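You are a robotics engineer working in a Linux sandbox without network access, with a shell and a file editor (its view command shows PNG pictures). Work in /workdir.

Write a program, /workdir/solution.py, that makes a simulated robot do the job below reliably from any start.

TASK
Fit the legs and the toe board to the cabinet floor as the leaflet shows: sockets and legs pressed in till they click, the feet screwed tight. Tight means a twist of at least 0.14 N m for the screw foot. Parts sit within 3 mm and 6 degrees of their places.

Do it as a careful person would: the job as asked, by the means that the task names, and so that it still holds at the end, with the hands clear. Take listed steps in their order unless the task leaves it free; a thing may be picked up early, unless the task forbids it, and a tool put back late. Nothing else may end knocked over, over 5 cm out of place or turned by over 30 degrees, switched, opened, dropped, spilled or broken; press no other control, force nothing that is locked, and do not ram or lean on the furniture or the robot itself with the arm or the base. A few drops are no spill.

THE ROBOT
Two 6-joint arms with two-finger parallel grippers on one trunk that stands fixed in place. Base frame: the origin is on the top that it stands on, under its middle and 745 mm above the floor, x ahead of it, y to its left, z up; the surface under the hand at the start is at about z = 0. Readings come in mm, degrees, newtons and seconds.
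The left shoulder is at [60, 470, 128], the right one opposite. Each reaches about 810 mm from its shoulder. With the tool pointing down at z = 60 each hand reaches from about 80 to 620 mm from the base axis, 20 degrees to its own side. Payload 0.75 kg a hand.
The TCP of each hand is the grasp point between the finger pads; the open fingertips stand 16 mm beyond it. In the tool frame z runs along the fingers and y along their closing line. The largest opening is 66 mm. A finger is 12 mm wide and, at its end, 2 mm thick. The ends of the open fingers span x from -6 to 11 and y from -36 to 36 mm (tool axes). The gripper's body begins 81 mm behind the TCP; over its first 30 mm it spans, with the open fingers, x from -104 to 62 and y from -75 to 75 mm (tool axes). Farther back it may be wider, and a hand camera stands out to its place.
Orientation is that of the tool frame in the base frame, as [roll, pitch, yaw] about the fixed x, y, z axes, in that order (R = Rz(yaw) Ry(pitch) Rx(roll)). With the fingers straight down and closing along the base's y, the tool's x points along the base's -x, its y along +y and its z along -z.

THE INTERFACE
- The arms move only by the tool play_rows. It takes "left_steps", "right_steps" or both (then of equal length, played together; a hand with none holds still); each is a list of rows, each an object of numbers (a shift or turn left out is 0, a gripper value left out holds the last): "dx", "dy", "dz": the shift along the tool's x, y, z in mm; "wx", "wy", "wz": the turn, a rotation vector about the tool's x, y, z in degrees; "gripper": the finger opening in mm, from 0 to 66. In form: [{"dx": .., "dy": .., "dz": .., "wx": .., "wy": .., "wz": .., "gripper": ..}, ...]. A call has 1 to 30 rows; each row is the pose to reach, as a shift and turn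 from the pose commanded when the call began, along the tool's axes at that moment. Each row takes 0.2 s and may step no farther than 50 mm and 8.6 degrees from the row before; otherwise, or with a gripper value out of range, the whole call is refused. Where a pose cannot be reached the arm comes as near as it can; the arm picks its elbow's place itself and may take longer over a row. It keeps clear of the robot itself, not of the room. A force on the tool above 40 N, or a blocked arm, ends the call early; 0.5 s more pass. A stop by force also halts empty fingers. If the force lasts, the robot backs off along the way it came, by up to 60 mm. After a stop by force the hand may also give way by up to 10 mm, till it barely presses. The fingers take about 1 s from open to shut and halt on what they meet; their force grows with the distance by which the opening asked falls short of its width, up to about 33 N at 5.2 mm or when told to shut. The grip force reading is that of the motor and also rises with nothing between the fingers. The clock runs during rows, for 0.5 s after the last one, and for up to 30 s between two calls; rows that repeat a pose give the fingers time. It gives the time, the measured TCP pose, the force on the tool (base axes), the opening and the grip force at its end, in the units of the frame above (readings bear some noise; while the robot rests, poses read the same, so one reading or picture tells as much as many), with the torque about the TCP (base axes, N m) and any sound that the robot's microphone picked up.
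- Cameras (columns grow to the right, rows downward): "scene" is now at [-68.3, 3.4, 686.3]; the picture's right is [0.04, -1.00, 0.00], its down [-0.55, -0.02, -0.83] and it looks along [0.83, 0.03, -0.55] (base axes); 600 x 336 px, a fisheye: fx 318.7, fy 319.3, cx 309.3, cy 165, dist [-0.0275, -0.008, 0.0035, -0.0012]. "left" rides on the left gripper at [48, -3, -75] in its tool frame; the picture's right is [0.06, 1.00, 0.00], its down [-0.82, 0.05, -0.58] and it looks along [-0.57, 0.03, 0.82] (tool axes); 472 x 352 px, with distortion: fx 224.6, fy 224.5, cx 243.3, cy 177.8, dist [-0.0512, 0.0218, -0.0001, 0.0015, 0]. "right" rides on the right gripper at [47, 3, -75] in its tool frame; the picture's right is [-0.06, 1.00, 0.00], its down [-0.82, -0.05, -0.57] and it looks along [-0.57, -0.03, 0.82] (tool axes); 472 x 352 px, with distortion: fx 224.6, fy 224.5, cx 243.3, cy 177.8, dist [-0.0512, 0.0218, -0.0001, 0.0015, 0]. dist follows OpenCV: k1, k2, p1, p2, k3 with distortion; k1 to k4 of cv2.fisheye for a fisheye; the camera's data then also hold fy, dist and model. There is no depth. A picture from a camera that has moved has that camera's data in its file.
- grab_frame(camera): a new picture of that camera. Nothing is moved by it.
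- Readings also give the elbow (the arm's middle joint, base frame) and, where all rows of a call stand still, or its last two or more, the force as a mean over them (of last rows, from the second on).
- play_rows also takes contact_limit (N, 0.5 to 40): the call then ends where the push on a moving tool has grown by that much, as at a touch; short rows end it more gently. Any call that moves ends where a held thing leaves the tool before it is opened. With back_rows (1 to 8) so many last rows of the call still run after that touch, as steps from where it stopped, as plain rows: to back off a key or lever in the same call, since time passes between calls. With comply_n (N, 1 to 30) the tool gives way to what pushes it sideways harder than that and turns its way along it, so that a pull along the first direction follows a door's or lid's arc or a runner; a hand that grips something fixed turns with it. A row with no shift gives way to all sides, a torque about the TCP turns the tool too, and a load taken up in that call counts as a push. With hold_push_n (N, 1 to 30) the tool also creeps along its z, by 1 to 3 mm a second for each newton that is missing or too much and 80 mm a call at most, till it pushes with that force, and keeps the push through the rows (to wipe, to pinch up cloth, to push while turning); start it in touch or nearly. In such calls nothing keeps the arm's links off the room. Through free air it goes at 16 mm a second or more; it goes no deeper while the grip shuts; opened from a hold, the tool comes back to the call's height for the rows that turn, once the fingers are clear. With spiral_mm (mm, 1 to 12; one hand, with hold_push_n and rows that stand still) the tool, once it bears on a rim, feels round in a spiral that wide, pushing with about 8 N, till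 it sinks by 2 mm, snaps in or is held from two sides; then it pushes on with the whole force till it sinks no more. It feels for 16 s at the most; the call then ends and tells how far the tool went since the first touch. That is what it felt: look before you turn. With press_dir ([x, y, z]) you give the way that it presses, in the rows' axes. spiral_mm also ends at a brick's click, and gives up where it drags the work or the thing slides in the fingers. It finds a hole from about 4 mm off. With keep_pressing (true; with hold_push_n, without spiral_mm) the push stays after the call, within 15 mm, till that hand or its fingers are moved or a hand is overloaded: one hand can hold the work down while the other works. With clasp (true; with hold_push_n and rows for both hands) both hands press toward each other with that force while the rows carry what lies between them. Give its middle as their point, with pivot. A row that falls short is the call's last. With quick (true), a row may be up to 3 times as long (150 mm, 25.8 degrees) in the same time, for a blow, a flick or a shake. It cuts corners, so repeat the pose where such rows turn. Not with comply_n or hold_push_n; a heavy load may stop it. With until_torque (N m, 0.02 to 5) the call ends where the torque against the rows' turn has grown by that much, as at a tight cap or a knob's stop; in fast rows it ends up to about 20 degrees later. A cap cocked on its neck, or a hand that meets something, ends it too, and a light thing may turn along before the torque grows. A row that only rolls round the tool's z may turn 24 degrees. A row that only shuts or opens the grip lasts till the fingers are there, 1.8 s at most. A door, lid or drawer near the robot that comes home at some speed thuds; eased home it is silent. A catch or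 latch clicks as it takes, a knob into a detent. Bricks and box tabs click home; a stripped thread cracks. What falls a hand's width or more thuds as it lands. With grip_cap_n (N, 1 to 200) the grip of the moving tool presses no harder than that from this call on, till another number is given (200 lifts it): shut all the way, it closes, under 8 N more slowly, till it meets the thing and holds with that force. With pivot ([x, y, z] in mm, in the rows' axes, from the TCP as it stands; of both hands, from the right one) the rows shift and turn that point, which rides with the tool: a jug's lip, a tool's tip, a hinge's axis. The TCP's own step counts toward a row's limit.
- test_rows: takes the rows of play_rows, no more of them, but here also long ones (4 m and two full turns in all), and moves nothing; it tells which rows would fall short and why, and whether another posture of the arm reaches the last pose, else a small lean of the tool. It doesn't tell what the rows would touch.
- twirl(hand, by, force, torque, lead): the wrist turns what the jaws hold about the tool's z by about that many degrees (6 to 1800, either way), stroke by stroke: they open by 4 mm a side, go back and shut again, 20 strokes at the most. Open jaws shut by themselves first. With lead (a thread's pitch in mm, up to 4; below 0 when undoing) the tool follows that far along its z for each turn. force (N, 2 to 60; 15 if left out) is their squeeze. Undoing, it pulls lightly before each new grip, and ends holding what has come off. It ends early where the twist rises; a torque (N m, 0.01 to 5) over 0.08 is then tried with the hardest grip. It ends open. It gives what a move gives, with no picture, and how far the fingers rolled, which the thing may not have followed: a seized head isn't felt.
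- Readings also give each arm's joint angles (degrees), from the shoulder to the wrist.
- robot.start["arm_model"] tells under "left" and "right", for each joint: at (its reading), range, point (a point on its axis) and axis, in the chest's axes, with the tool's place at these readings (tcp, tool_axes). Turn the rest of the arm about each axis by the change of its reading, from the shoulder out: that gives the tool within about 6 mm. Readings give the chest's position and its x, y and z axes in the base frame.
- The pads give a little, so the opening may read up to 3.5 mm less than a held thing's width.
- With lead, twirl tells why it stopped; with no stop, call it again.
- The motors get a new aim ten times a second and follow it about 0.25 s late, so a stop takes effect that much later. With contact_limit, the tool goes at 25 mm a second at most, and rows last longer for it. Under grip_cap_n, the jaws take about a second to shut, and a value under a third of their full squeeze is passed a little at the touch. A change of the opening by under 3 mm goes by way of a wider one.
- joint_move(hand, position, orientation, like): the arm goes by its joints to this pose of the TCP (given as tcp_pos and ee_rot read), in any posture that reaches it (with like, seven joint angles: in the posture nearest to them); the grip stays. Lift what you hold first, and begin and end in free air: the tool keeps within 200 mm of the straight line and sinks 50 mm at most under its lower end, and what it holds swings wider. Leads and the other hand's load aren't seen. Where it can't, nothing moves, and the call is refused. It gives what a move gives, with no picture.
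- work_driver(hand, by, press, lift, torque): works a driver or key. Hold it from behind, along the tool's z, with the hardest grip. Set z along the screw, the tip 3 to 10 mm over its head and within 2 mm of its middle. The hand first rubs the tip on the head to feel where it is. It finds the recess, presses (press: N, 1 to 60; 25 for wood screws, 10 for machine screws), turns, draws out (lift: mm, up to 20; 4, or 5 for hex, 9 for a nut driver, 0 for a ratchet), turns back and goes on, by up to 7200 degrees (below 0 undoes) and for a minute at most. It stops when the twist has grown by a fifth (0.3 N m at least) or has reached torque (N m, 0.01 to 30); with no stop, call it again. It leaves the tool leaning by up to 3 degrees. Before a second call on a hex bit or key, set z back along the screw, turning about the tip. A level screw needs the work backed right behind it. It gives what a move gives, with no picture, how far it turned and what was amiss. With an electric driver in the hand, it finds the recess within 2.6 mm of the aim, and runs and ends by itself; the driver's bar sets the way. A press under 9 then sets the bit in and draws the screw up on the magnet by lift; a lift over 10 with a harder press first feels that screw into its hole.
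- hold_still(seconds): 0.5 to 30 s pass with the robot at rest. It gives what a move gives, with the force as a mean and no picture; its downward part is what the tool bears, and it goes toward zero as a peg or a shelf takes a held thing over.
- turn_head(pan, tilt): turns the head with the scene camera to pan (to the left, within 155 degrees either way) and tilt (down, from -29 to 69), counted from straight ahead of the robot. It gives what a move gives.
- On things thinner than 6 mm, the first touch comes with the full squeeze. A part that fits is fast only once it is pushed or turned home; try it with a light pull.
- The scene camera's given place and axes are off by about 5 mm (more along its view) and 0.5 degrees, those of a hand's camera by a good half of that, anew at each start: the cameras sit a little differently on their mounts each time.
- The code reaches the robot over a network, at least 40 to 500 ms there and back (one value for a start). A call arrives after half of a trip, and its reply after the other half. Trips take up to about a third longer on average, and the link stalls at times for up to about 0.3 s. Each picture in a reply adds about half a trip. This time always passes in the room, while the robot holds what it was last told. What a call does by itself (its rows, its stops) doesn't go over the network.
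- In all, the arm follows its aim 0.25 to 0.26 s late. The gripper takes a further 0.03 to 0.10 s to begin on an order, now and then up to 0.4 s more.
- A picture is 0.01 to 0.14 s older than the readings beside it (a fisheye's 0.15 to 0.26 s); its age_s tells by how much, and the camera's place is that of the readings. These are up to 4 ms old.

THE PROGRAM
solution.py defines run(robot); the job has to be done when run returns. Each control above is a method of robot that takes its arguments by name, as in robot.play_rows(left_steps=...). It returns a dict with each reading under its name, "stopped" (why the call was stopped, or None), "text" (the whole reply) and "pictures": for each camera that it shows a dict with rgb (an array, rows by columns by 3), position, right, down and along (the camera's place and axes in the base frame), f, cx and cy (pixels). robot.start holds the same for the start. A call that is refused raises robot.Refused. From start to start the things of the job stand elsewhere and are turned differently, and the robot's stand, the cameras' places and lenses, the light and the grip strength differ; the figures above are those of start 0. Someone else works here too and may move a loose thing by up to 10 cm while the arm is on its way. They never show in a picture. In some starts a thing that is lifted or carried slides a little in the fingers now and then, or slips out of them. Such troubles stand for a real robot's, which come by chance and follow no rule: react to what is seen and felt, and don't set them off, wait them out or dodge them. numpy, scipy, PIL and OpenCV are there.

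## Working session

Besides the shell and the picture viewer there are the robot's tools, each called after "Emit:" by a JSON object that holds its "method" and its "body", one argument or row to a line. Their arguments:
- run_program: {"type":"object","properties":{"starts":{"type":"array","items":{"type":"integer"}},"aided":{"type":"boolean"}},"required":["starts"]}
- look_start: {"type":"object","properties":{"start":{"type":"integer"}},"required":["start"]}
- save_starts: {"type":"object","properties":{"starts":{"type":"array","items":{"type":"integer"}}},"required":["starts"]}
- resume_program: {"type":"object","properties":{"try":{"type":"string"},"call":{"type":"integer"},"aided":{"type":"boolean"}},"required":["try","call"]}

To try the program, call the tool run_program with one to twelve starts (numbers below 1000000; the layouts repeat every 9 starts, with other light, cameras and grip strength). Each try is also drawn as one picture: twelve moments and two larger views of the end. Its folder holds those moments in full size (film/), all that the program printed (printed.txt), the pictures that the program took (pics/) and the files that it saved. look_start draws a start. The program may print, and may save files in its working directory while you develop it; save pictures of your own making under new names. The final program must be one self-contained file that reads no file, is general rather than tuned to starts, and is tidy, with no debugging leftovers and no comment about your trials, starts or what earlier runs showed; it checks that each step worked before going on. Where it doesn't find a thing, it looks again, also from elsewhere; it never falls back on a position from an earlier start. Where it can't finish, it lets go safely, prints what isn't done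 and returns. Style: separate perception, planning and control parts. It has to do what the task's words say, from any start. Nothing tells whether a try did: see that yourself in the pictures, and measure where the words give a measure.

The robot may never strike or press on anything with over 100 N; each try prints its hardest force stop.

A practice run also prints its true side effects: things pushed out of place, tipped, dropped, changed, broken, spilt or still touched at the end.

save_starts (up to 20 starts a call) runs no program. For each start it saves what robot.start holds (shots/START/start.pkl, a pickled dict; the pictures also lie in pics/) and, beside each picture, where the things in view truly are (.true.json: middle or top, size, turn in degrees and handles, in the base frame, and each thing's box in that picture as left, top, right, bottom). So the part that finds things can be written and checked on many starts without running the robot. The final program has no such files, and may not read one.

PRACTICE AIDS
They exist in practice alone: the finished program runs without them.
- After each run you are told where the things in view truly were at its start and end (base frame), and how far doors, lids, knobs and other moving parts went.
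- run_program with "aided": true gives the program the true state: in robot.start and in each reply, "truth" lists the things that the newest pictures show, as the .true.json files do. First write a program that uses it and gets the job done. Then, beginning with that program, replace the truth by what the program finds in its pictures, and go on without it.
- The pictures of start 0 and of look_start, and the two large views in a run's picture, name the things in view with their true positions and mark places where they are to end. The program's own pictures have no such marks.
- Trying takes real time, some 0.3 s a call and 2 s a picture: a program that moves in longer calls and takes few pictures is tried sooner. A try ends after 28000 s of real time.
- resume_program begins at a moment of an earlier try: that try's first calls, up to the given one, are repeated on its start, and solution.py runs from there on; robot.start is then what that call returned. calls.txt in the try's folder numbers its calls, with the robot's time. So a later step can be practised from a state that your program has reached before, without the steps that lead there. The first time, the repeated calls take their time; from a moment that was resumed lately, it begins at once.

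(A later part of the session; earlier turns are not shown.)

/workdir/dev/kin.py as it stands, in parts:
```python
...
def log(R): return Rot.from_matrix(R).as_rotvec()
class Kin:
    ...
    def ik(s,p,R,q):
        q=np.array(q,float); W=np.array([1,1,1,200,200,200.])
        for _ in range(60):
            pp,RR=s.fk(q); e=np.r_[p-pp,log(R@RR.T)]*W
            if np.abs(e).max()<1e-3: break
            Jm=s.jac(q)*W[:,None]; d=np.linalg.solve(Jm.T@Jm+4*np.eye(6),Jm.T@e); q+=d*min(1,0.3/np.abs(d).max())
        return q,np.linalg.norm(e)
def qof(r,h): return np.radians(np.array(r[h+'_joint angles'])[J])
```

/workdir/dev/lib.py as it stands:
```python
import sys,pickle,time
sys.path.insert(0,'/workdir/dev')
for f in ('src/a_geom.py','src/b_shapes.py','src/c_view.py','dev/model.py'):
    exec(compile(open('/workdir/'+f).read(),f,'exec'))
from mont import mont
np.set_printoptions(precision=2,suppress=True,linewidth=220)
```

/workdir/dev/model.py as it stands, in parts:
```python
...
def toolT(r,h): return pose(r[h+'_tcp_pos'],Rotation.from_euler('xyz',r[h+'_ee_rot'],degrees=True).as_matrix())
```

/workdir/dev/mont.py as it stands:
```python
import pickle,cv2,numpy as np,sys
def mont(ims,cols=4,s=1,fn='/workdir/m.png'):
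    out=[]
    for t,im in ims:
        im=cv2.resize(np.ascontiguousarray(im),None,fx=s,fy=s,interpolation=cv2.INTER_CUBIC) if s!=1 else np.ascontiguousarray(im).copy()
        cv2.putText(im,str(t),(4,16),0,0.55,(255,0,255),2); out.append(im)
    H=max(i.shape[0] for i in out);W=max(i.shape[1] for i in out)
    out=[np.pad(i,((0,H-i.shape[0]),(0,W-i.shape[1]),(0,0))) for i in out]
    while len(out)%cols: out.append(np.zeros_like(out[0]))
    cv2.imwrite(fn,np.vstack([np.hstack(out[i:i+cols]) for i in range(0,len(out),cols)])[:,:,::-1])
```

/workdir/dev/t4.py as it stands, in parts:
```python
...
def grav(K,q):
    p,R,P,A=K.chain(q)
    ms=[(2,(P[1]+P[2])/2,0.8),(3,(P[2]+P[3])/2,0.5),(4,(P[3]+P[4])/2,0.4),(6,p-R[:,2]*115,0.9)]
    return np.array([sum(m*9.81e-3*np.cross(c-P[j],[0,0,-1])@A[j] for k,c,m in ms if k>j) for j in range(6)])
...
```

```bash
cd /workdir/dev; cat > t5.py <<'E'
from lib import *
from kin import Kin,qof
from t4 import grav
rows={}
for s in (0,5,7):
  st=pickle.load(open(f'/workdir/shots/{s}/start.pkl','rb')); K={h:Kin(st,h) for h in('left','right')}
  last={}
  L=pickle.load(open(f'/workdir/runs/006_start{s}/log.pkl','rb'))
  for i,(t,x) in enumerate(L):
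    if x[0]=='scene': continue
    h,r,g,qc=x; Tt=toolT(r,h); q=K[h].ik(Tt[:3,3],Tt[:3,:3],qof(r,h))[0]
    if t in('go','small'):
        q2=q
        if i+1<len(L) and L[i+1][0]=='pic': T2=toolT(L[i+1][1][1],h); q2=K[h].ik(T2[:3,3],T2[:3,:3],q)[0]
        rows.setdefault((s,h),[]).append((t,np.degrees(q-last[h]),np.degrees(q-qc),grav(K[h],q),np.degrees(q2-qc)))
    last[h]=q
for j in range(6):
  print('joint',j)
  for k,R in rows.items():
    out=[]
    for sg in(1,-1):
        S=[r for r in R if sg*r[1][j]>0.3]
        g=np.array([r[3][j] for r in S]); e=np.array([r[4][j] for r in S]); big=np.array([r[0]=='go' for r in S])
        A=np.c_[np.ones(len(g)),g-(dict([(1,6),(2,3),(4,0.5)]).get(j,0))] if j in(1,2,3,4) else np.ones((len(g),1))
        c=np.linalg.lstsq(A,e,rcond=None)[0]; res=e-A@c
        out.append(f'{sg:+d} n={len(S)} c={c} sd={res.std():.2f} big={res[big].mean():.2f} g=[{g.min():.1f},{g.max():.1f}]')
    print('  ',k,' | '.join(out))
E
python3 t5.py
```

```text
joint 0
   (0, 'right') +1 n=17 c=[-0.05] sd=0.12 big=0.04 g=[0.0,0.0] | -1 n=19 c=[0.08] sd=0.13 big=0.05 g=[0.0,0.0]
   (0, 'left') +1 n=18 c=[-0.1] sd=0.09 big=0.02 g=[0.0,0.0] | -1 n=18 c=[0.18] sd=0.12 big=0.04 g=[0.0,0.0]
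   (5, 'right') +1 n=18 c=[-0.04] sd=0.11 big=0.03 g=[0.0,0.0] | -1 n=23 c=[0.08] sd=0.09 big=0.03 g=[0.0,0.0]
   (5, 'left') +1 n=23 c=[-0.08] sd=0.08 big=0.03 g=[0.0,0.0] | -1 n=20 c=[0.08] sd=0.09 big=0.03 g=[0.0,0.0]
   (7, 'right') +1 n=18 c=[-0.08] sd=0.13 big=-0.02 g=[0.0,0.0] | -1 n=20 c=[0.06] sd=0.18 big=0.07 g=[0.0,0.0]
   (7, 'left') +1 n=18 c=[-0.11] sd=0.13 big=0.01 g=[0.0,0.0] | -1 n=19 c=[0.05] sd=0.14 big=0.04 g=[0.0,0.0]
joint 1
   (0, 'right') +1 n=15 c=[ 0.45 -0.05] sd=0.16 big=0.04 g=[7.4,9.8] | -1 n=10 c=[1.55 0.16] sd=0.10 big=0.02 g=[4.3,9.5]
   (0, 'left') +1 n=13 c=[0.12 0.13] sd=0.14 big=0.01 g=[6.3,8.9] | -1 n=11 c=[1.37 0.26] sd=0.19 big=0.06 g=[4.3,8.6]
   (5, 'right') +1 n=17 c=[0.17 0.08] sd=0.13 big=0.06 g=[7.4,9.8] | -1 n=10 c=[1.36 0.27] sd=0.12 big=-0.05 g=[4.3,9.5]
   (5, 'left') +1 n=12 c=[0.3  0.11] sd=0.47 big=0.16 g=[6.3,8.9] | -1 n=12 c=[1.54 0.17] sd=0.10 big=-0.04 g=[4.3,8.6]
   (7, 'right') +1 n=15 c=[ 0.48 -0.05] sd=0.19 big=0.06 g=[7.4,9.9] | -1 n=10 c=[1.49 0.14] sd=0.35 big=-0.14 g=[4.3,9.5]
   (7, 'left') +1 n=13 c=[0.09 0.13] sd=0.13 big=0.02 g=[6.3,8.9] | -1 n=11 c=[1.26 0.26] sd=0.18 big=0.06 g=[4.3,8.6]
joint 2
   (0, 'right') +1 n=17 c=[-1.01  0.96] sd=0.28 big=-0.02 g=[4.0,4.5] | -1 n=16 c=[-0.18  0.73] sd=0.28 big=-0.06 g=[4.0,4.5]
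   (0, 'left') +1 n=16 c=[ 0.73 -0.57] sd=0.20 big=0.02 g=[4.0,4.4] | -1 n=16 c=[ 1.62 -0.8 ] sd=0.37 big=-0.07 g=[4.0,4.4]
   (5, 'right') +1 n=18 c=[-0.28  0.3 ] sd=0.18 big=-0.02 g=[4.0,4.5] | -1 n=16 c=[ 0.88 -0.1 ] sd=0.20 big=0.00 g=[4.0,4.5]
   (5, 'left') +1 n=20 c=[-0.87  0.84] sd=0.16 big=-0.06 g=[4.0,4.4] | -1 n=18 c=[-0.38  0.94] sd=0.19 big=0.10 g=[4.0,4.4]
   (7, 'right') +1 n=20 c=[-0.2   0.46] sd=0.53 big=0.15 g=[4.0,4.5] | -1 n=17 c=[0.11 0.46] sd=0.38 big=0.02 g=[4.0,4.5]
   (7, 'left') +1 n=18 c=[ 0.63 -0.43] sd=0.28 big=0.03 g=[4.0,4.4] | -1 n=14 c=[0.71 0.04] sd=0.29 big=-0.14 g=[4.0,4.4]
joint 3
   (0, 'right') +1 n=24 c=[-0.13  1.26] sd=0.22 big=0.08 g=[-0.3,0.0] | -1 n=20 c=[0.15 0.56] sd=0.21 big=-0.03 g=[-0.2,0.3]
   (0, 'left') +1 n=21 c=[-0.14  0.2 ] sd=0.17 big=0.17 g=[-0.1,0.3] | -1 n=27 c=[0.13 0.73] sd=0.21 big=-0.16 g=[-0.0,0.3]
   (5, 'right') +1 n=22 c=[-0.17  0.31] sd=0.29 big=-0.16 g=[-0.3,0.0] | -1 n=20 c=[0.17 0.72] sd=0.17 big=-0.08 g=[-0.2,0.3]
   (5, 'left') +1 n=24 c=[-0.16  0.44] sd=0.16 big=0.13 g=[-0.1,0.3] | -1 n=26 c=[0.16 1.05] sd=0.17 big=-0.15 g=[-0.0,0.3]
   (7, 'right') +1 n=22 c=[-0.14  0.09] sd=0.19 big=0.06 g=[-0.3,0.0] | -1 n=22 c=[0.21 0.66] sd=0.21 big=0.01 g=[-0.2,0.3]
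   (7, 'left') +1 n=24 c=[-0.25  1.16] sd=0.16 big=0.03 g=[-0.1,0.3] | -1 n=23 c=[0.18 0.79] sd=0.17 big=-0.02 g=[-0.0,0.3]
joint 4
   (0, 'right') +1 n=24 c=[-0.06  0.11] sd=0.21 big=-0.00 g=[-0.0,0.5] | -1 n=23 c=[0.45 0.23] sd=0.24 big=0.00 g=[-0.0,0.5]
   (0, 'left') +1 n=22 c=[-0.08  0.3 ] sd=0.23 big=0.04 g=[-0.0,0.3] | -1 n=23 c=[0.33 0.14] sd=0.22 big=-0.06 g=[-0.0,0.5]
   (5, 'right') +1 n=25 c=[-0.    0.37] sd=0.18 big=0.02 g=[-0.0,0.5] | -1 n=24 c=[0.51 0.55] sd=0.17 big=0.03 g=[-0.0,0.5]
   (5, 'left') +1 n=21 c=[-0.01  0.33] sd=0.18 big=0.03 g=[-0.1,0.3] | -1 n=26 c=[0.29 0.13] sd=0.20 big=-0.12 g=[-0.0,0.5]
   (7, 'right') +1 n=25 c=[-0.03  0.69] sd=0.26 big=0.00 g=[-0.0,0.5] | -1 n=24 c=[0.44 0.5 ] sd=0.28 big=-0.00 g=[-0.0,0.5]
   (7, 'left') +1 n=23 c=[0.03 0.4 ] sd=0.23 big=0.06 g=[-0.1,0.3] | -1 n=24 c=[0.49 0.46] sd=0.22 big=-0.09 g=[-0.0,0.5]
joint 5
   (0, 'right') +1 n=20 c=[-0.09] sd=0.28 big=-0.08 g=[-0.0,0.0] | -1 n=25 c=[0.1] sd=0.23 big=0.08 g=[-0.0,0.0]
   (0, 'left') +1 n=22 c=[-0.06] sd=0.25 big=-0.03 g=[-0.0,0.0] | -1 n=20 c=[0.15] sd=0.26 big=-0.03 g=[-0.0,0.0]
   (5, 'right') +1 n=18 c=[-0.17] sd=0.22 big=0.10 g=[-0.0,0.0] | -1 n=24 c=[0.11] sd=0.28 big=0.16 g=[-0.0,0.0]
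   (5, 'left') +1 n=22 c=[-0.21] sd=0.14 big=-0.03 g=[-0.0,0.0] | -1 n=20 c=[0.18] sd=0.15 big=-0.06 g=[-0.0,0.0]
   (7, 'right') +1 n=21 c=[-0.17] sd=0.29 big=-0.18 g=[-0.0,0.0] | -1 n=24 c=[0.08] sd=0.27 big=0.11 g=[-0.0,0.0]
   (7, 'left') +1 n=21 c=[-0.22] sd=0.19 big=-0.07 g=[-0.0,0.0] | -1 n=20 c=[0.18] sd=0.23 big=0.08 g=[-0.0,0.0]
```

```bash
cd /workdir && ls -la . src dev runs && cat src/a_geom.py src/b_shapes.py
```

```text
.:
total 5900
drwxr-xr-x  8 agent agent    4096 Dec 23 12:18 .
drwxr-xr-x 22 root  root     4096 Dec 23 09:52 ..
drwxr-xr-x  2 agent agent    4096 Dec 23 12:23 dev
-rw-r--r--  1 agent agent 3494962 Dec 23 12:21 m.png
-rw-r--r--  1 agent agent 2495862 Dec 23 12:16 m2.png
drwxr-xr-x  2 agent agent    4096 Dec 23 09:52 pics
drwxr-xr-x 10 agent agent    4096 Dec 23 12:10 runs
drwxr-xr-x 20 agent agent    4096 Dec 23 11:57 shots
-rw-r--r--  1 agent agent    5012 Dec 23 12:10 solution.py
drwxr-xr-x  2 agent agent    4096 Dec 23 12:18 src
drwxr-xr-x  3 agent agent    4096 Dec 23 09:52 start0
-rw-r--r--  1 agent agent     715 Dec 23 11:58 tools_montage.py

dev:
total 47220
drwxr-xr-x 2 agent agent     4096 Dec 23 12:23 .
drwxr-xr-x 8 agent agent     4096 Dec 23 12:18 ..
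-rw-r--r-- 1 agent agent     1808 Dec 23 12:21 P.json
-rw-r--r-- 1 agent agent     3859 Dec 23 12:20 ba.py
-rw-r--r-- 1 agent agent      986 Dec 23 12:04 base.py
-rw-r--r-- 1 agent agent     1414 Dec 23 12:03 cam.py
-rw-r--r-- 1 agent agent     1495 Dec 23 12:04 e1.py
-rw-r--r-- 1 agent agent     2454 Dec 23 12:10 e2.py
-rw-r--r-- 1 agent agent   152659 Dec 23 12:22 err.pkl
-rw-r--r-- 1 agent agent     1572 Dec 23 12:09 kin.py
-rw-r--r-- 1 agent agent      272 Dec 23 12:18 lib.py
-rw-r--r-- 1 agent agent     5776 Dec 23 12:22 model.py
-rw-r--r-- 1 agent agent      625 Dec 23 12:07 mont.py
-rw-r--r-- 1 agent agent      521 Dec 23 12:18 t1.py
-rw-r--r-- 1 agent agent     1415 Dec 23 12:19 t2.py
-rw-r--r-- 1 agent agent     1116 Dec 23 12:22 t3.py
-rw-r--r-- 1 agent agent     2865 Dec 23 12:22 t4.py
-rw-r--r-- 1 agent agent     1263 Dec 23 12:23 t5.py
-rw-r--r-- 1 agent agent 48097028 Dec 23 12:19 views.pkl
-rw-r--r-- 1 agent agent    23904 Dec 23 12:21 views2.pkl

runs:
total 40
drwxr-xr-x 10 agent agent 4096 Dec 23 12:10 .
drwxr-xr-x  8 agent agent 4096 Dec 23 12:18 ..
drwxr-xr-x  3 agent agent 4096 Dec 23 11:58 002_start1
drwxr-xr-x  4 agent agent 4096 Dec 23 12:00 003_start0
drwxr-xr-x  4 agent agent 4096 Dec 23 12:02 004_start0
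drwxr-xr-x  4 agent agent 4096 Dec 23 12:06 005_start0
drwxr-xr-x  4 agent agent 4096 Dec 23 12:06 005_start3
drwxr-xr-x  4 agent agent 4096 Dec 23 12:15 006_start0
drwxr-xr-x  4 agent agent 4096 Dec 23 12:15 006_start5
drwxr-xr-x  4 agent agent 4096 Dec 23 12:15 006_start7

src:
total 32
drwxr-xr-x 2 agent agent  4096 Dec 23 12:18 .
drwxr-xr-x 8 agent agent  4096 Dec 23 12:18 ..
-rw-r--r-- 1 agent agent  2076 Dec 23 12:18 a_geom.py
-rw-r--r-- 1 agent agent  7054 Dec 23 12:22 b_shapes.py
-rw-r--r-- 1 agent agent 12229 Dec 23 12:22 c_view.py
import itertools
import math

import cv2
import numpy as np
from scipy.spatial.transform import Rotation

# ======================================================================================
# Geometry (mm and radians unless a name says degrees; poses are 4 x 4 matrices)
# ======================================================================================

UP = np.array([0.0, 0.0, 1.0])


def unit(v):
    v = np.asarray(v, float)
    return v / np.maximum(np.linalg.norm(v, axis=-1, keepdims=True), 1e-12)


def rot(v):
    return cv2.Rodrigues(np.asarray(v, float).reshape(3))[0]


def rot_log(R):
    return Rotation.from_matrix(R).as_rotvec()


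def rot_z(angle):
    return rot([0, 0, angle])


def pose(p=(0, 0, 0), R=None):
    T = np.eye(4)
    T[:3, 3] = p
    if R is not None:
        T[:3, :3] = R
    return T


def inverse(T):
    return pose(-T[:3, :3].T @ T[:3, 3], T[:3, :3].T)


def apply(T, points):
    return np.asarray(points, float) @ T[:3, :3].T + T[:3, 3]


def shifted(T, shift):
    return pose(T[:3, 3] + shift, T[:3, :3])


def turned(T, R, about):
    """The pose T turned by R about a point."""
    return pose(about + R @ (T[:3, 3] - about), R @ T[:3, :3])


def nudged(T, twist):
    """The pose T shifted by twist[:3] and turned about its own origin by twist[3:]."""
    return pose(T[:3, 3] + twist[:3], rot(twist[3:]) @ T[:3, :3])


def gap(A, B):
    """The twist that takes B to A."""
    return np.r_[A[:3, 3] - B[:3, 3], rot_log(A[:3, :3] @ B[:3, :3].T)]


def yaw_of(T):
    return math.atan2(T[1, 0], T[0, 0])


def lean_of(T):
    return math.acos(min(1.0, T[2, 2]))


def wrap(angle, period=2 * math.pi):
    return (angle + period / 2) % period - period / 2


def swing(a, b):
    """The shortest turn that takes direction a to direction b."""
    axis = np.cross(unit(a), unit(b))
    return rot(unit(axis) * math.atan2(np.linalg.norm(axis), unit(a) @ unit(b)))


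def spread(shift, degrees):
    """Standard deviations of a twist."""
    return np.r_[np.broadcast_to(shift, 3), np.radians(np.broadcast_to(degrees, 3))]


# ======================================================================================
# Perception: solids that can be drawn and matched against pictures
# ======================================================================================

COLOURS = {
    "birch": (222, 184, 134), "beech": (190, 155, 112), "mat": (122, 102, 82), "bench": (200, 165, 115),
    "black": (52, 53, 58), "cavity": (36, 37, 40), "steel": (112, 114, 128), "brass": (190, 148, 62),
    "pad": (135, 135, 140), "white": (222, 220, 216), "blue": (80, 125, 195), "bore": (105, 75, 48),
    "finger": (46, 45, 46),
}


class Lathe:
    """A solid of revolution about z. The outline is (radius, z, colour of the face that follows), anticlockwise."""

    def __init__(self, outline):
        self.r = np.array([o[0] for o in outline], float)
        self.z = np.array([o[1] for o in outline], float)
        normals = unit(np.c_[np.diff(self.z), -np.diff(self.r)])
        self.colour = np.array([COLOURS[o[2]] for o in outline[:-1]]) * (0.74 + 0.26 * normals[:, 1:])
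        reach = self.r.max()
        self.corners = np.array(list(itertools.product((-reach, reach), (-reach, reach), (self.z.min(), self.z.max()))))

    def hit(self, eye, rays):
        """Distance along each ray to the solid, and the colour there."""
        r0, z0, dr, dz = self.r[:-1], self.z[:-1], np.diff(self.r), np.diff(self.z)
        flat = np.abs(dz) < 1e-9
        slope = dr / np.where(flat, 1, dz)
        up = np.where(np.abs(rays[:, 2:]) < 1e-9, 1e-9, rays[:, 2:])
        base = r0 + slope * (eye[2] - z0)
        a = (rays[:, :2] ** 2).sum(1)[:, None] - (slope * up) ** 2
        b = (rays[:, :2] @ eye[:2])[:, None] - base * slope * up
        disc = b * b - a * (eye[:2] @ eye[:2] - base ** 2)
        root = np.sqrt(np.maximum(disc, 0))
        best = np.full(a.shape, np.inf)
        for sign in (1, -1):
            t = (-b + sign * root) / np.where(np.abs(a) < 1e-12, 1e-12, a)
            along = (eye[2] + t * up - z0) / np.where(flat, 1, dz)
            good = (disc > 0) & (t > 0) & (along >= 0) & (along <= 1) & ~flat
            best = np.where(good & (t < best), t, best)
        t = (z0 - eye[2]) / up
        along = (np.hypot(eye[0] + t * rays[:, :1], eye[1] + t * rays[:, 1:2]) - r0) / np.where(dr == 0, 1, dr)
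        best = np.where(flat & (t > 0) & (along >= 0) & (along <= 1), t, best)
        return best.min(1), self.colour[best.argmin(1)]

    def edges(self, eye, step):
        """Points and tangents along the rims and the outline seen from the eye; step is the angle between points."""
        points, tangents = [], []
        distance, bearing = math.hypot(eye[0], eye[1]), math.atan2(eye[1], eye[0])
        pitch = step * max(40.0, math.hypot(distance, eye[2] - self.z.mean()))
        for r, z in zip(self.r, self.z):
            if r > 0:
                a = bearing + np.linspace(0, 2 * math.pi, int(np.clip(6.3 * r / pitch, 14, 60)), endpoint=False)
                points.append(np.c_[r * np.cos(a), r * np.sin(a), np.full(len(a), z)])
                tangents.append(np.c_[-np.sin(a), np.cos(a), 0 * a])
        for r0, r1, z0, z1 in zip(self.r, self.r[1:], self.z, self.z[1:]):
            count = int(abs(z1 - z0) / pitch)
            cosine = (r0 + (r1 - r0) / (z1 - z0) * (eye[2] - z0)) / max(distance, 1e-6) if count else 1
            if abs(cosine) < 1:
                for a in (bearing + math.acos(cosine), bearing - math.acos(cosine)):
                    ends = np.array([[r * math.cos(a), r * math.sin(a), z] for r, z in ((r0, z0), (r1, z1))])
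                    share = (np.arange(count)[:, None] + 0.5) / count
                    points.append(ends[0] + share * (ends[1] - ends[0]))
                    tangents.append(np.tile(unit(ends[1] - ends[0]), (count, 1)))
        return np.vstack(points), np.vstack(tangents)


class Block:
    """A box between two corners."""

    def __init__(self, low, high, colour):
        self.low, self.high = np.minimum(low, high).astype(float), np.maximum(low, high).astype(float)
        self.colour = np.array(COLOURS[colour], float)
        self.corners = np.array(list(itertools.product(*zip(self.low, self.high))))

    def hit(self, eye, rays):
        rays = np.where(np.abs(rays) < 1e-9, 1e-9, rays)
        a, b = (self.low - eye) / rays, (self.high - eye) / rays
        enter = np.minimum(a, b)
        near, far = enter.max(1), np.maximum(a, b).min(1)
        shade = np.where(enter.argmax(1) == 2, 1.0, 0.74)
        return np.where((near <= far) & (near > 0), near, np.inf), self.colour * shade[:, None]

    def edges(self, eye, step):
        points, tangents = [], []
        for i, j in itertools.combinations(range(8), 2):
            if i ^ j in (1, 2, 4):
                line = line_points(self.corners[i], self.corners[j], eye, step)
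                points.append(line)
                tangents.append(np.tile(unit(self.corners[j] - self.corners[i]), (len(line), 1)))
        return np.vstack(points), np.vstack(tangents)


def line_points(a, b, eye, step):
    """Points between a and b that lie evenly apart as seen from the eye."""
    share = np.linspace(0, 1, 25)
    seen = unit(a + share[:, None] * (b - a) - eye)
    arc = np.r_[0, np.cumsum(np.linalg.norm(np.diff(seen, axis=0), axis=1))]
    count = int(arc[-1] / step + 0.3)
    return a + np.interp((np.arange(count) + 0.5) / max(count, 1) * arc[-1], arc, share)[:, None] * (b - a)


class Shape:
    """Solids, each with its place in the thing's own frame."""

    def __init__(self, *solids):
        self.solids = [(s[0], np.array(s[1], float)) if isinstance(s, tuple) else (s, np.zeros(3)) for s in solids]
        corners = np.vstack([solid.corners + at for solid, at in self.solids])
        self.low, self.high = corners.min(0), corners.max(0)
        self.middle, self.reach = (self.low + self.high) / 2, np.linalg.norm(self.high - self.low) / 2


class Thing:
    """A shape at a pose. doubt holds the standard deviations of that pose."""

    def __init__(self, kind, shape, T, doubt=None):
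        self.kind, self.shape, self.T = kind, shape, T
        self.doubt = np.zeros(6) if doubt is None else doubt

    @property
    def p(self):
        return self.T[:3, 3]


def cast(things, eye, rays):
    """Distance, colour and index of the thing that each ray meets first."""
    depth, colour, index = np.full(len(rays), np.inf), np.zeros((len(rays), 3)), np.full(len(rays), -1)
    for number, thing in enumerate(things):
        to_middle = apply(thing.T, thing.shape.middle) - eye
        near = np.flatnonzero(to_middle @ to_middle - np.maximum(rays @ to_middle, 0) ** 2 < thing.shape.reach ** 2)
        if len(near):
            own_eye, own_rays = apply(inverse(thing.T), eye), rays[near] @ thing.T[:3, :3]
            for solid, at in thing.shape.solids:
                t, c = solid.hit(own_eye - at, own_rays)
                first = t < depth[near]
                depth[near[first]], colour[near[first]], index[near[first]] = t[first], c[first], number
    return depth, colour, index
```

```bash
cd /workdir && cat src/c_view.py
```

```text
# ======================================================================================
# Perception: pictures, and fitting poses to the edges in them
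# ======================================================================================

VIVID = 2.0 * np.eye(3) - 1.0 / 3  # counts hue double against brightness, which shade changes more


class View:
    """A picture with its lens. T is the camera's pose; mask marks the pixels that the own fingers hide."""

    def __init__(self, picture):
        self.rgb = cv2.GaussianBlur(np.asarray(picture["rgb"], np.float32), (0, 0), 0.6)
        self.height, self.width = self.rgb.shape[:2]
        self.K = np.array([[picture["f"], 0, picture["cx"] - 0.5], [0, picture["fy"], picture["cy"] - 0.5], [0, 0, 1.0]])
        self.dist = np.array(picture["dist"], float)
        self.fisheye = picture["model"] == "fisheye"
        axes = np.array([picture["right"], picture["down"], picture["along"]], float).T
        self.T = pose(picture["position"], Rotation.from_matrix(axes).as_matrix())
        self.mask = np.zeros((self.height, self.width), bool)

    def pixels(self, local):
        """Pixels of points given in the camera's frame; those behind it land outside the picture."""
        xy = local[..., :2] / np.maximum(local[..., 2:], 1e-3)
        r2, d = np.minimum((xy ** 2).sum(-1), 6.0), self.dist
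        if self.fisheye:
            r = np.sqrt(r2) + 1e-9
            a = np.arctan(r)
            xy = xy * (a * (1 + d[0] * a ** 2 + d[1] * a ** 4 + d[2] * a ** 6 + d[3] * a ** 8) / r)[..., None]
        else:
            x, y = np.clip(xy[..., 0], -3, 3), np.clip(xy[..., 1], -3, 3)
            skew = np.stack([2 * d[2] * x * y + d[3] * (r2 + 2 * x * x), d[2] * (r2 + 2 * y * y) + 2 * d[3] * x * y], -1)
            xy = xy * (1 + d[0] * r2 + d[1] * r2 ** 2 + d[4] * r2 ** 3)[..., None] + skew
        return np.clip(xy * np.diag(self.K)[:2] + self.K[:2, 2], -1e4, 1e4)

    def project(self, points):
        return self.pixels(apply(inverse(self.T), points))

    def rays(self, uv):
        undistort = cv2.fisheye.undistortPoints if self.fisheye else cv2.undistortPoints
        xy = undistort(np.asarray(uv, float).reshape(-1, 1, 2), self.K, self.dist).reshape(-1, 2)
        return unit(np.c_[xy, np.ones(len(xy))]) @ self.T[:3, :3].T

    def on_plane(self, uv, z):
        rays = self.rays(uv)
        return self.T[:3, 3] + rays * ((z - self.T[2, 3]) / rays[:, 2:])

    def shows(self, uv, margin=3):
        u, v = uv[..., 0], uv[..., 1]
        inside = (u >= margin) & (v >= margin) & (u <= self.width - 1 - margin) & (v <= self.height - 1 - margin)
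        return inside & ~self.mask[np.where(inside, v + 0.5, 0).astype(int), np.where(inside, u + 0.5, 0).astype(int)]

    def sample(self, uv):
        """Colours at an array of pixels of any shape."""
        flat = np.asarray(uv, np.float32).reshape(-1, 2)
        grid = np.resize(flat, (len(flat) // 1024 + 1, 1024, 2))
        colours = cv2.remap(self.rgb, grid[..., 0], grid[..., 1], cv2.INTER_LINEAR, borderMode=cv2.BORDER_REPLICATE)
        return colours.reshape(-1, 3)[:len(flat)].reshape(uv.shape[:-1] + (3,))


class Edges:
    """Points on the visible edges of things, with the change of colour that is expected across each."""

    SPACING = 4.5

    def __init__(self, view, things, wanted=None):
        eye, step = view.T[:3, 3], self.SPACING / view.K[0, 0]
        local, tangents, owner = [np.zeros((0, 3))], [np.zeros((0, 3))], [np.zeros(0, int)]
        for number, thing in enumerate(things):
            if thing.kind != "backdrop" and (wanted is None or thing in wanted):
                own_eye = apply(inverse(thing.T), eye)
                for solid, at in thing.shape.solids:
                    p, t = solid.edges(own_eye - at, step)
                    local.append(p + at), tangents.append(t), owner.append(np.full(len(p), number))
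        self.things = things
        self.local, self.tangent, self.owner = np.vstack(local), np.vstack(tangents), np.concatenate(owner)
        self.contrast = np.zeros((len(self.owner), 3))
        self.keep(view.shows(view.project(self.points())))
        if len(self.owner):
            offset = self.points() - eye
            self.keep(cast(things, eye, unit(offset))[0] > np.linalg.norm(offset, axis=1) - 0.7)
        if len(self.owner):
            uv, normal = self.in_picture(view)
            sides = []
            for side in (1.2, -1.2):
                _, colour, index = cast(things, eye, view.rays(uv + side * normal))
                sides.append(np.where(index[:, None] < 0, np.nan, colour))
            dark = np.fmin(sides[0].max(1), sides[1].max(1)) < 60
            room = np.where(dark[:, None], 130.0, np.fmin(*sides))
            self.contrast = np.nan_to_num(np.where(np.isnan(sides[0]), room, sides[0])
                                          - np.where(np.isnan(sides[1]), room, sides[1])) @ VIVID
            self.keep(np.linalg.norm(self.contrast, axis=1) > 35)

    def keep(self, chosen):
        self.local, self.tangent = self.local[chosen], self.tangent[chosen]
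        self.owner, self.contrast = self.owner[chosen], self.contrast[chosen]

    def points(self, local=None):
        poses = np.array([thing.T for thing in self.things])[self.owner]
        return np.einsum("nij,nj->ni", poses[:, :3, :3], self.local if local is None else local) + poses[:, :3, 3]

    def in_picture(self, view):
        """The points' pixels, and unit normals to the edges there."""
        uv = view.project(self.points())
        along = unit(view.project(self.points(self.local + 0.05 * self.tangent)) - uv)
        return uv, np.c_[-along[:, 1], along[:, 0]]

    def strength(self, view, uv, normal, chosen=slice(None)):
        """How well the picture's change of colour at uv (... x points x 2) agrees with the expected one, 0 to 1."""
        change = (view.sample(uv + normal) - view.sample(uv - normal)) @ VIVID
        size = np.linalg.norm(self.contrast[chosen], axis=1)
        agree = np.maximum((change * self.contrast[chosen]).sum(-1) / size, 0)
        agree *= (agree / (np.linalg.norm(change, axis=-1) + 1e-6)) ** 2
        return agree / (agree + 8 + 0.15 * size) * view.shows(uv, 1)

    def seek(self, view, reach):
        """For each point the offset along its normal to the likeliest edge within reach, and a weight for it."""
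        uv, normal = self.in_picture(view)
        offsets = np.arange(-reach - 1, reach + 1.01, 0.5)
        s = self.strength(view, uv + offsets[:, None, None] * normal, normal)
        peak = (s[1:-1] >= s[:-2]) & (s[1:-1] > s[2:]) & (s[:-2] > 0) & (s[2:] > 0)
        best = (peak * s[1:-1] * np.exp(-0.5 * (offsets[1:-1, None] / (0.8 * reach + 0.5)) ** 2)).argmax(0)
        n = np.arange(len(uv))
        before, top, after = s[best, n], s[best + 1, n], s[best + 2, n]
        fine = 0.25 * (before - after) / np.minimum(before - 2 * top + after, -1e-6)
        weight = peak[best, n] * np.clip((top - 0.15) / 0.35, 0, 1)
        return uv, normal, offsets[best + 1] + np.clip(fine, -0.5, 0.5), weight


class Fit:
    """Moves the camera and the free things, each within its doubt, till the model's edges lie on the picture's."""

    PIXEL_NOISE = 1.6

    def __init__(self, view, things, camera_cov=None, free=(), wanted=None, pivot=None):
        self.view, self.things, self.free, self.wanted = view, things, list(free), wanted
        self.pivot = view.T[:3, 3].copy() if pivot is None else pivot
        self.rig = inverse(pose(self.pivot)) @ view.T
        self.priors = [pose(self.pivot)] + [thing.T for thing in self.free]
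        self.cov = np.diag(np.concatenate([np.zeros(6)] + [thing.doubt ** 2 for thing in self.free]) + 1e-12)
        if camera_cov is not None:
            self.cov[:6, :6] += camera_cov
        self.prior_info = np.linalg.inv(self.cov)
        self.info = np.zeros_like(self.cov)
        self.state = np.zeros(len(self.cov))
        self.edges, self.matched = None, None

    def put(self, state):
        self.state = state
        self.view.T = nudged(self.priors[0], state[:6]) @ self.rig
        for k, thing in enumerate(self.free, 1):
            thing.T = nudged(self.priors[k], state[6 * k:6 * k + 6])

    def slopes(self, uv, normal):
        """How far each edge point moves along its normal for a change of each unknown."""
        points = self.edges.points()
        push = np.stack([((self.view.project(points + 0.02 * axis) - uv) * normal).sum(1) / 0.02 for axis in np.eye(3)], 1)
        J = np.zeros((len(uv), len(self.state)))
        J[:, :6] = -np.c_[push, np.cross(points - self.pivot - self.state[:3], push)]
        for k, thing in enumerate(self.free, 1):
            own = self.edges.owner == self.things.index(thing)
            J[own, 6 * k:6 * k + 6] = np.c_[push[own], np.cross(points[own] - thing.p, push[own])]
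        return J

    def refine(self, reaches):
        for reach in reaches:
            uv, normal, offset, weight = self.edges.seek(self.view, reach)
            J, change, scale = self.slopes(uv, normal), np.zeros(len(self.state)), 0.45 + 0.22 * reach
            for scale in (2.5 * scale, 1.5 * scale, scale, scale):
                w = weight / (1 + ((offset - J @ change) / scale) ** 2) ** 2 / max(self.PIXEL_NOISE, 1.5 * scale) ** 2
                self.info = J.T @ (J * w[:, None])
                change = np.linalg.solve(self.info + self.prior_info, J.T @ (w * offset) - self.prior_info @ self.state)
            self.matched = weight * (np.abs(offset - J @ change) < 1.1)
            self.put(self.state + change)

    def scout(self, count):
        """The best of many states drawn within the doubts, best first."""
        uv, normal = self.edges.in_picture(self.view)
        chosen = np.linspace(0, len(uv) - 1, min(len(uv), 220)).astype(int)
        J = self.slopes(uv, normal)[chosen]
        offsets = np.arange(-60.0, 61.0)
        table = self.edges.strength(self.view, uv[chosen] + offsets[:, None, None] * normal[chosen], normal[chosen], chosen)
        table = cv2.GaussianBlur(cv2.dilate(table.astype(np.float32), np.ones((3, 1))), (1, 0), sigmaX=1, sigmaY=1.5)
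        random, root = np.random.default_rng(0), np.linalg.cholesky(self.cov)
        draws = random.normal(size=(count, len(root))) * random.uniform(0.3, 1.3, (count, 1))
        for width in (0.35, 0.2, 0.1, 0.05):
            moves = np.clip(draws @ root.T @ J.T + 60.5, 0, 120).astype(int)
            score = table[moves, np.arange(len(chosen))].mean(1) - 0.002 * (draws ** 2).sum(1)
            best = draws[np.argsort(-score)[:count // 25]]
            draws = np.repeat(best, 25, 0) + random.normal(size=(25 * len(best), len(root))) * width
        picks = [best[0]]
        for draw in best[1:]:
            if len(picks) < 3 and all(np.abs(J @ root @ (draw - pick)).mean() > 2 for pick in picks):
                picks.append(draw)
        return [self.state + root @ pick for pick in picks]

    def solve(self, draws=0):
        self.edges = Edges(self.view, self.things, self.wanted)
        self.matched = np.zeros(len(self.edges.owner))
        if len(self.matched) < 8:
            return self
        first, results = self.edges, []
        for start in [self.state] + (self.scout(draws) if draws else []):
            self.put(start)
            self.edges = first
            self.refine((6, 4, 3))
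            results.append((self.matched.mean() - 0.002 * self.state @ self.prior_info @ self.state, self.state))
        self.put(max(results, key=lambda result: result[0])[1])
        self.edges = Edges(self.view, self.things, self.wanted)
        self.matched = np.zeros(len(self.edges.owner))
        if len(self.matched) >= 8:
            self.refine((3, 2, 1.5))
            self.cov = np.linalg.inv(self.info + self.prior_info)
        return self

    def support(self, thing=None):
        """The share of expected edge points that were found, and their number."""
        own = self.matched if thing is None else self.matched[self.edges.owner == self.things.index(thing)]
        return (own.mean() if len(own) else 0.0), len(own)

    def doubt_of(self, thing):
        k = 6 + 6 * self.free.index(thing)
        return np.sqrt(np.diag(self.cov)[k:k + 6])
```

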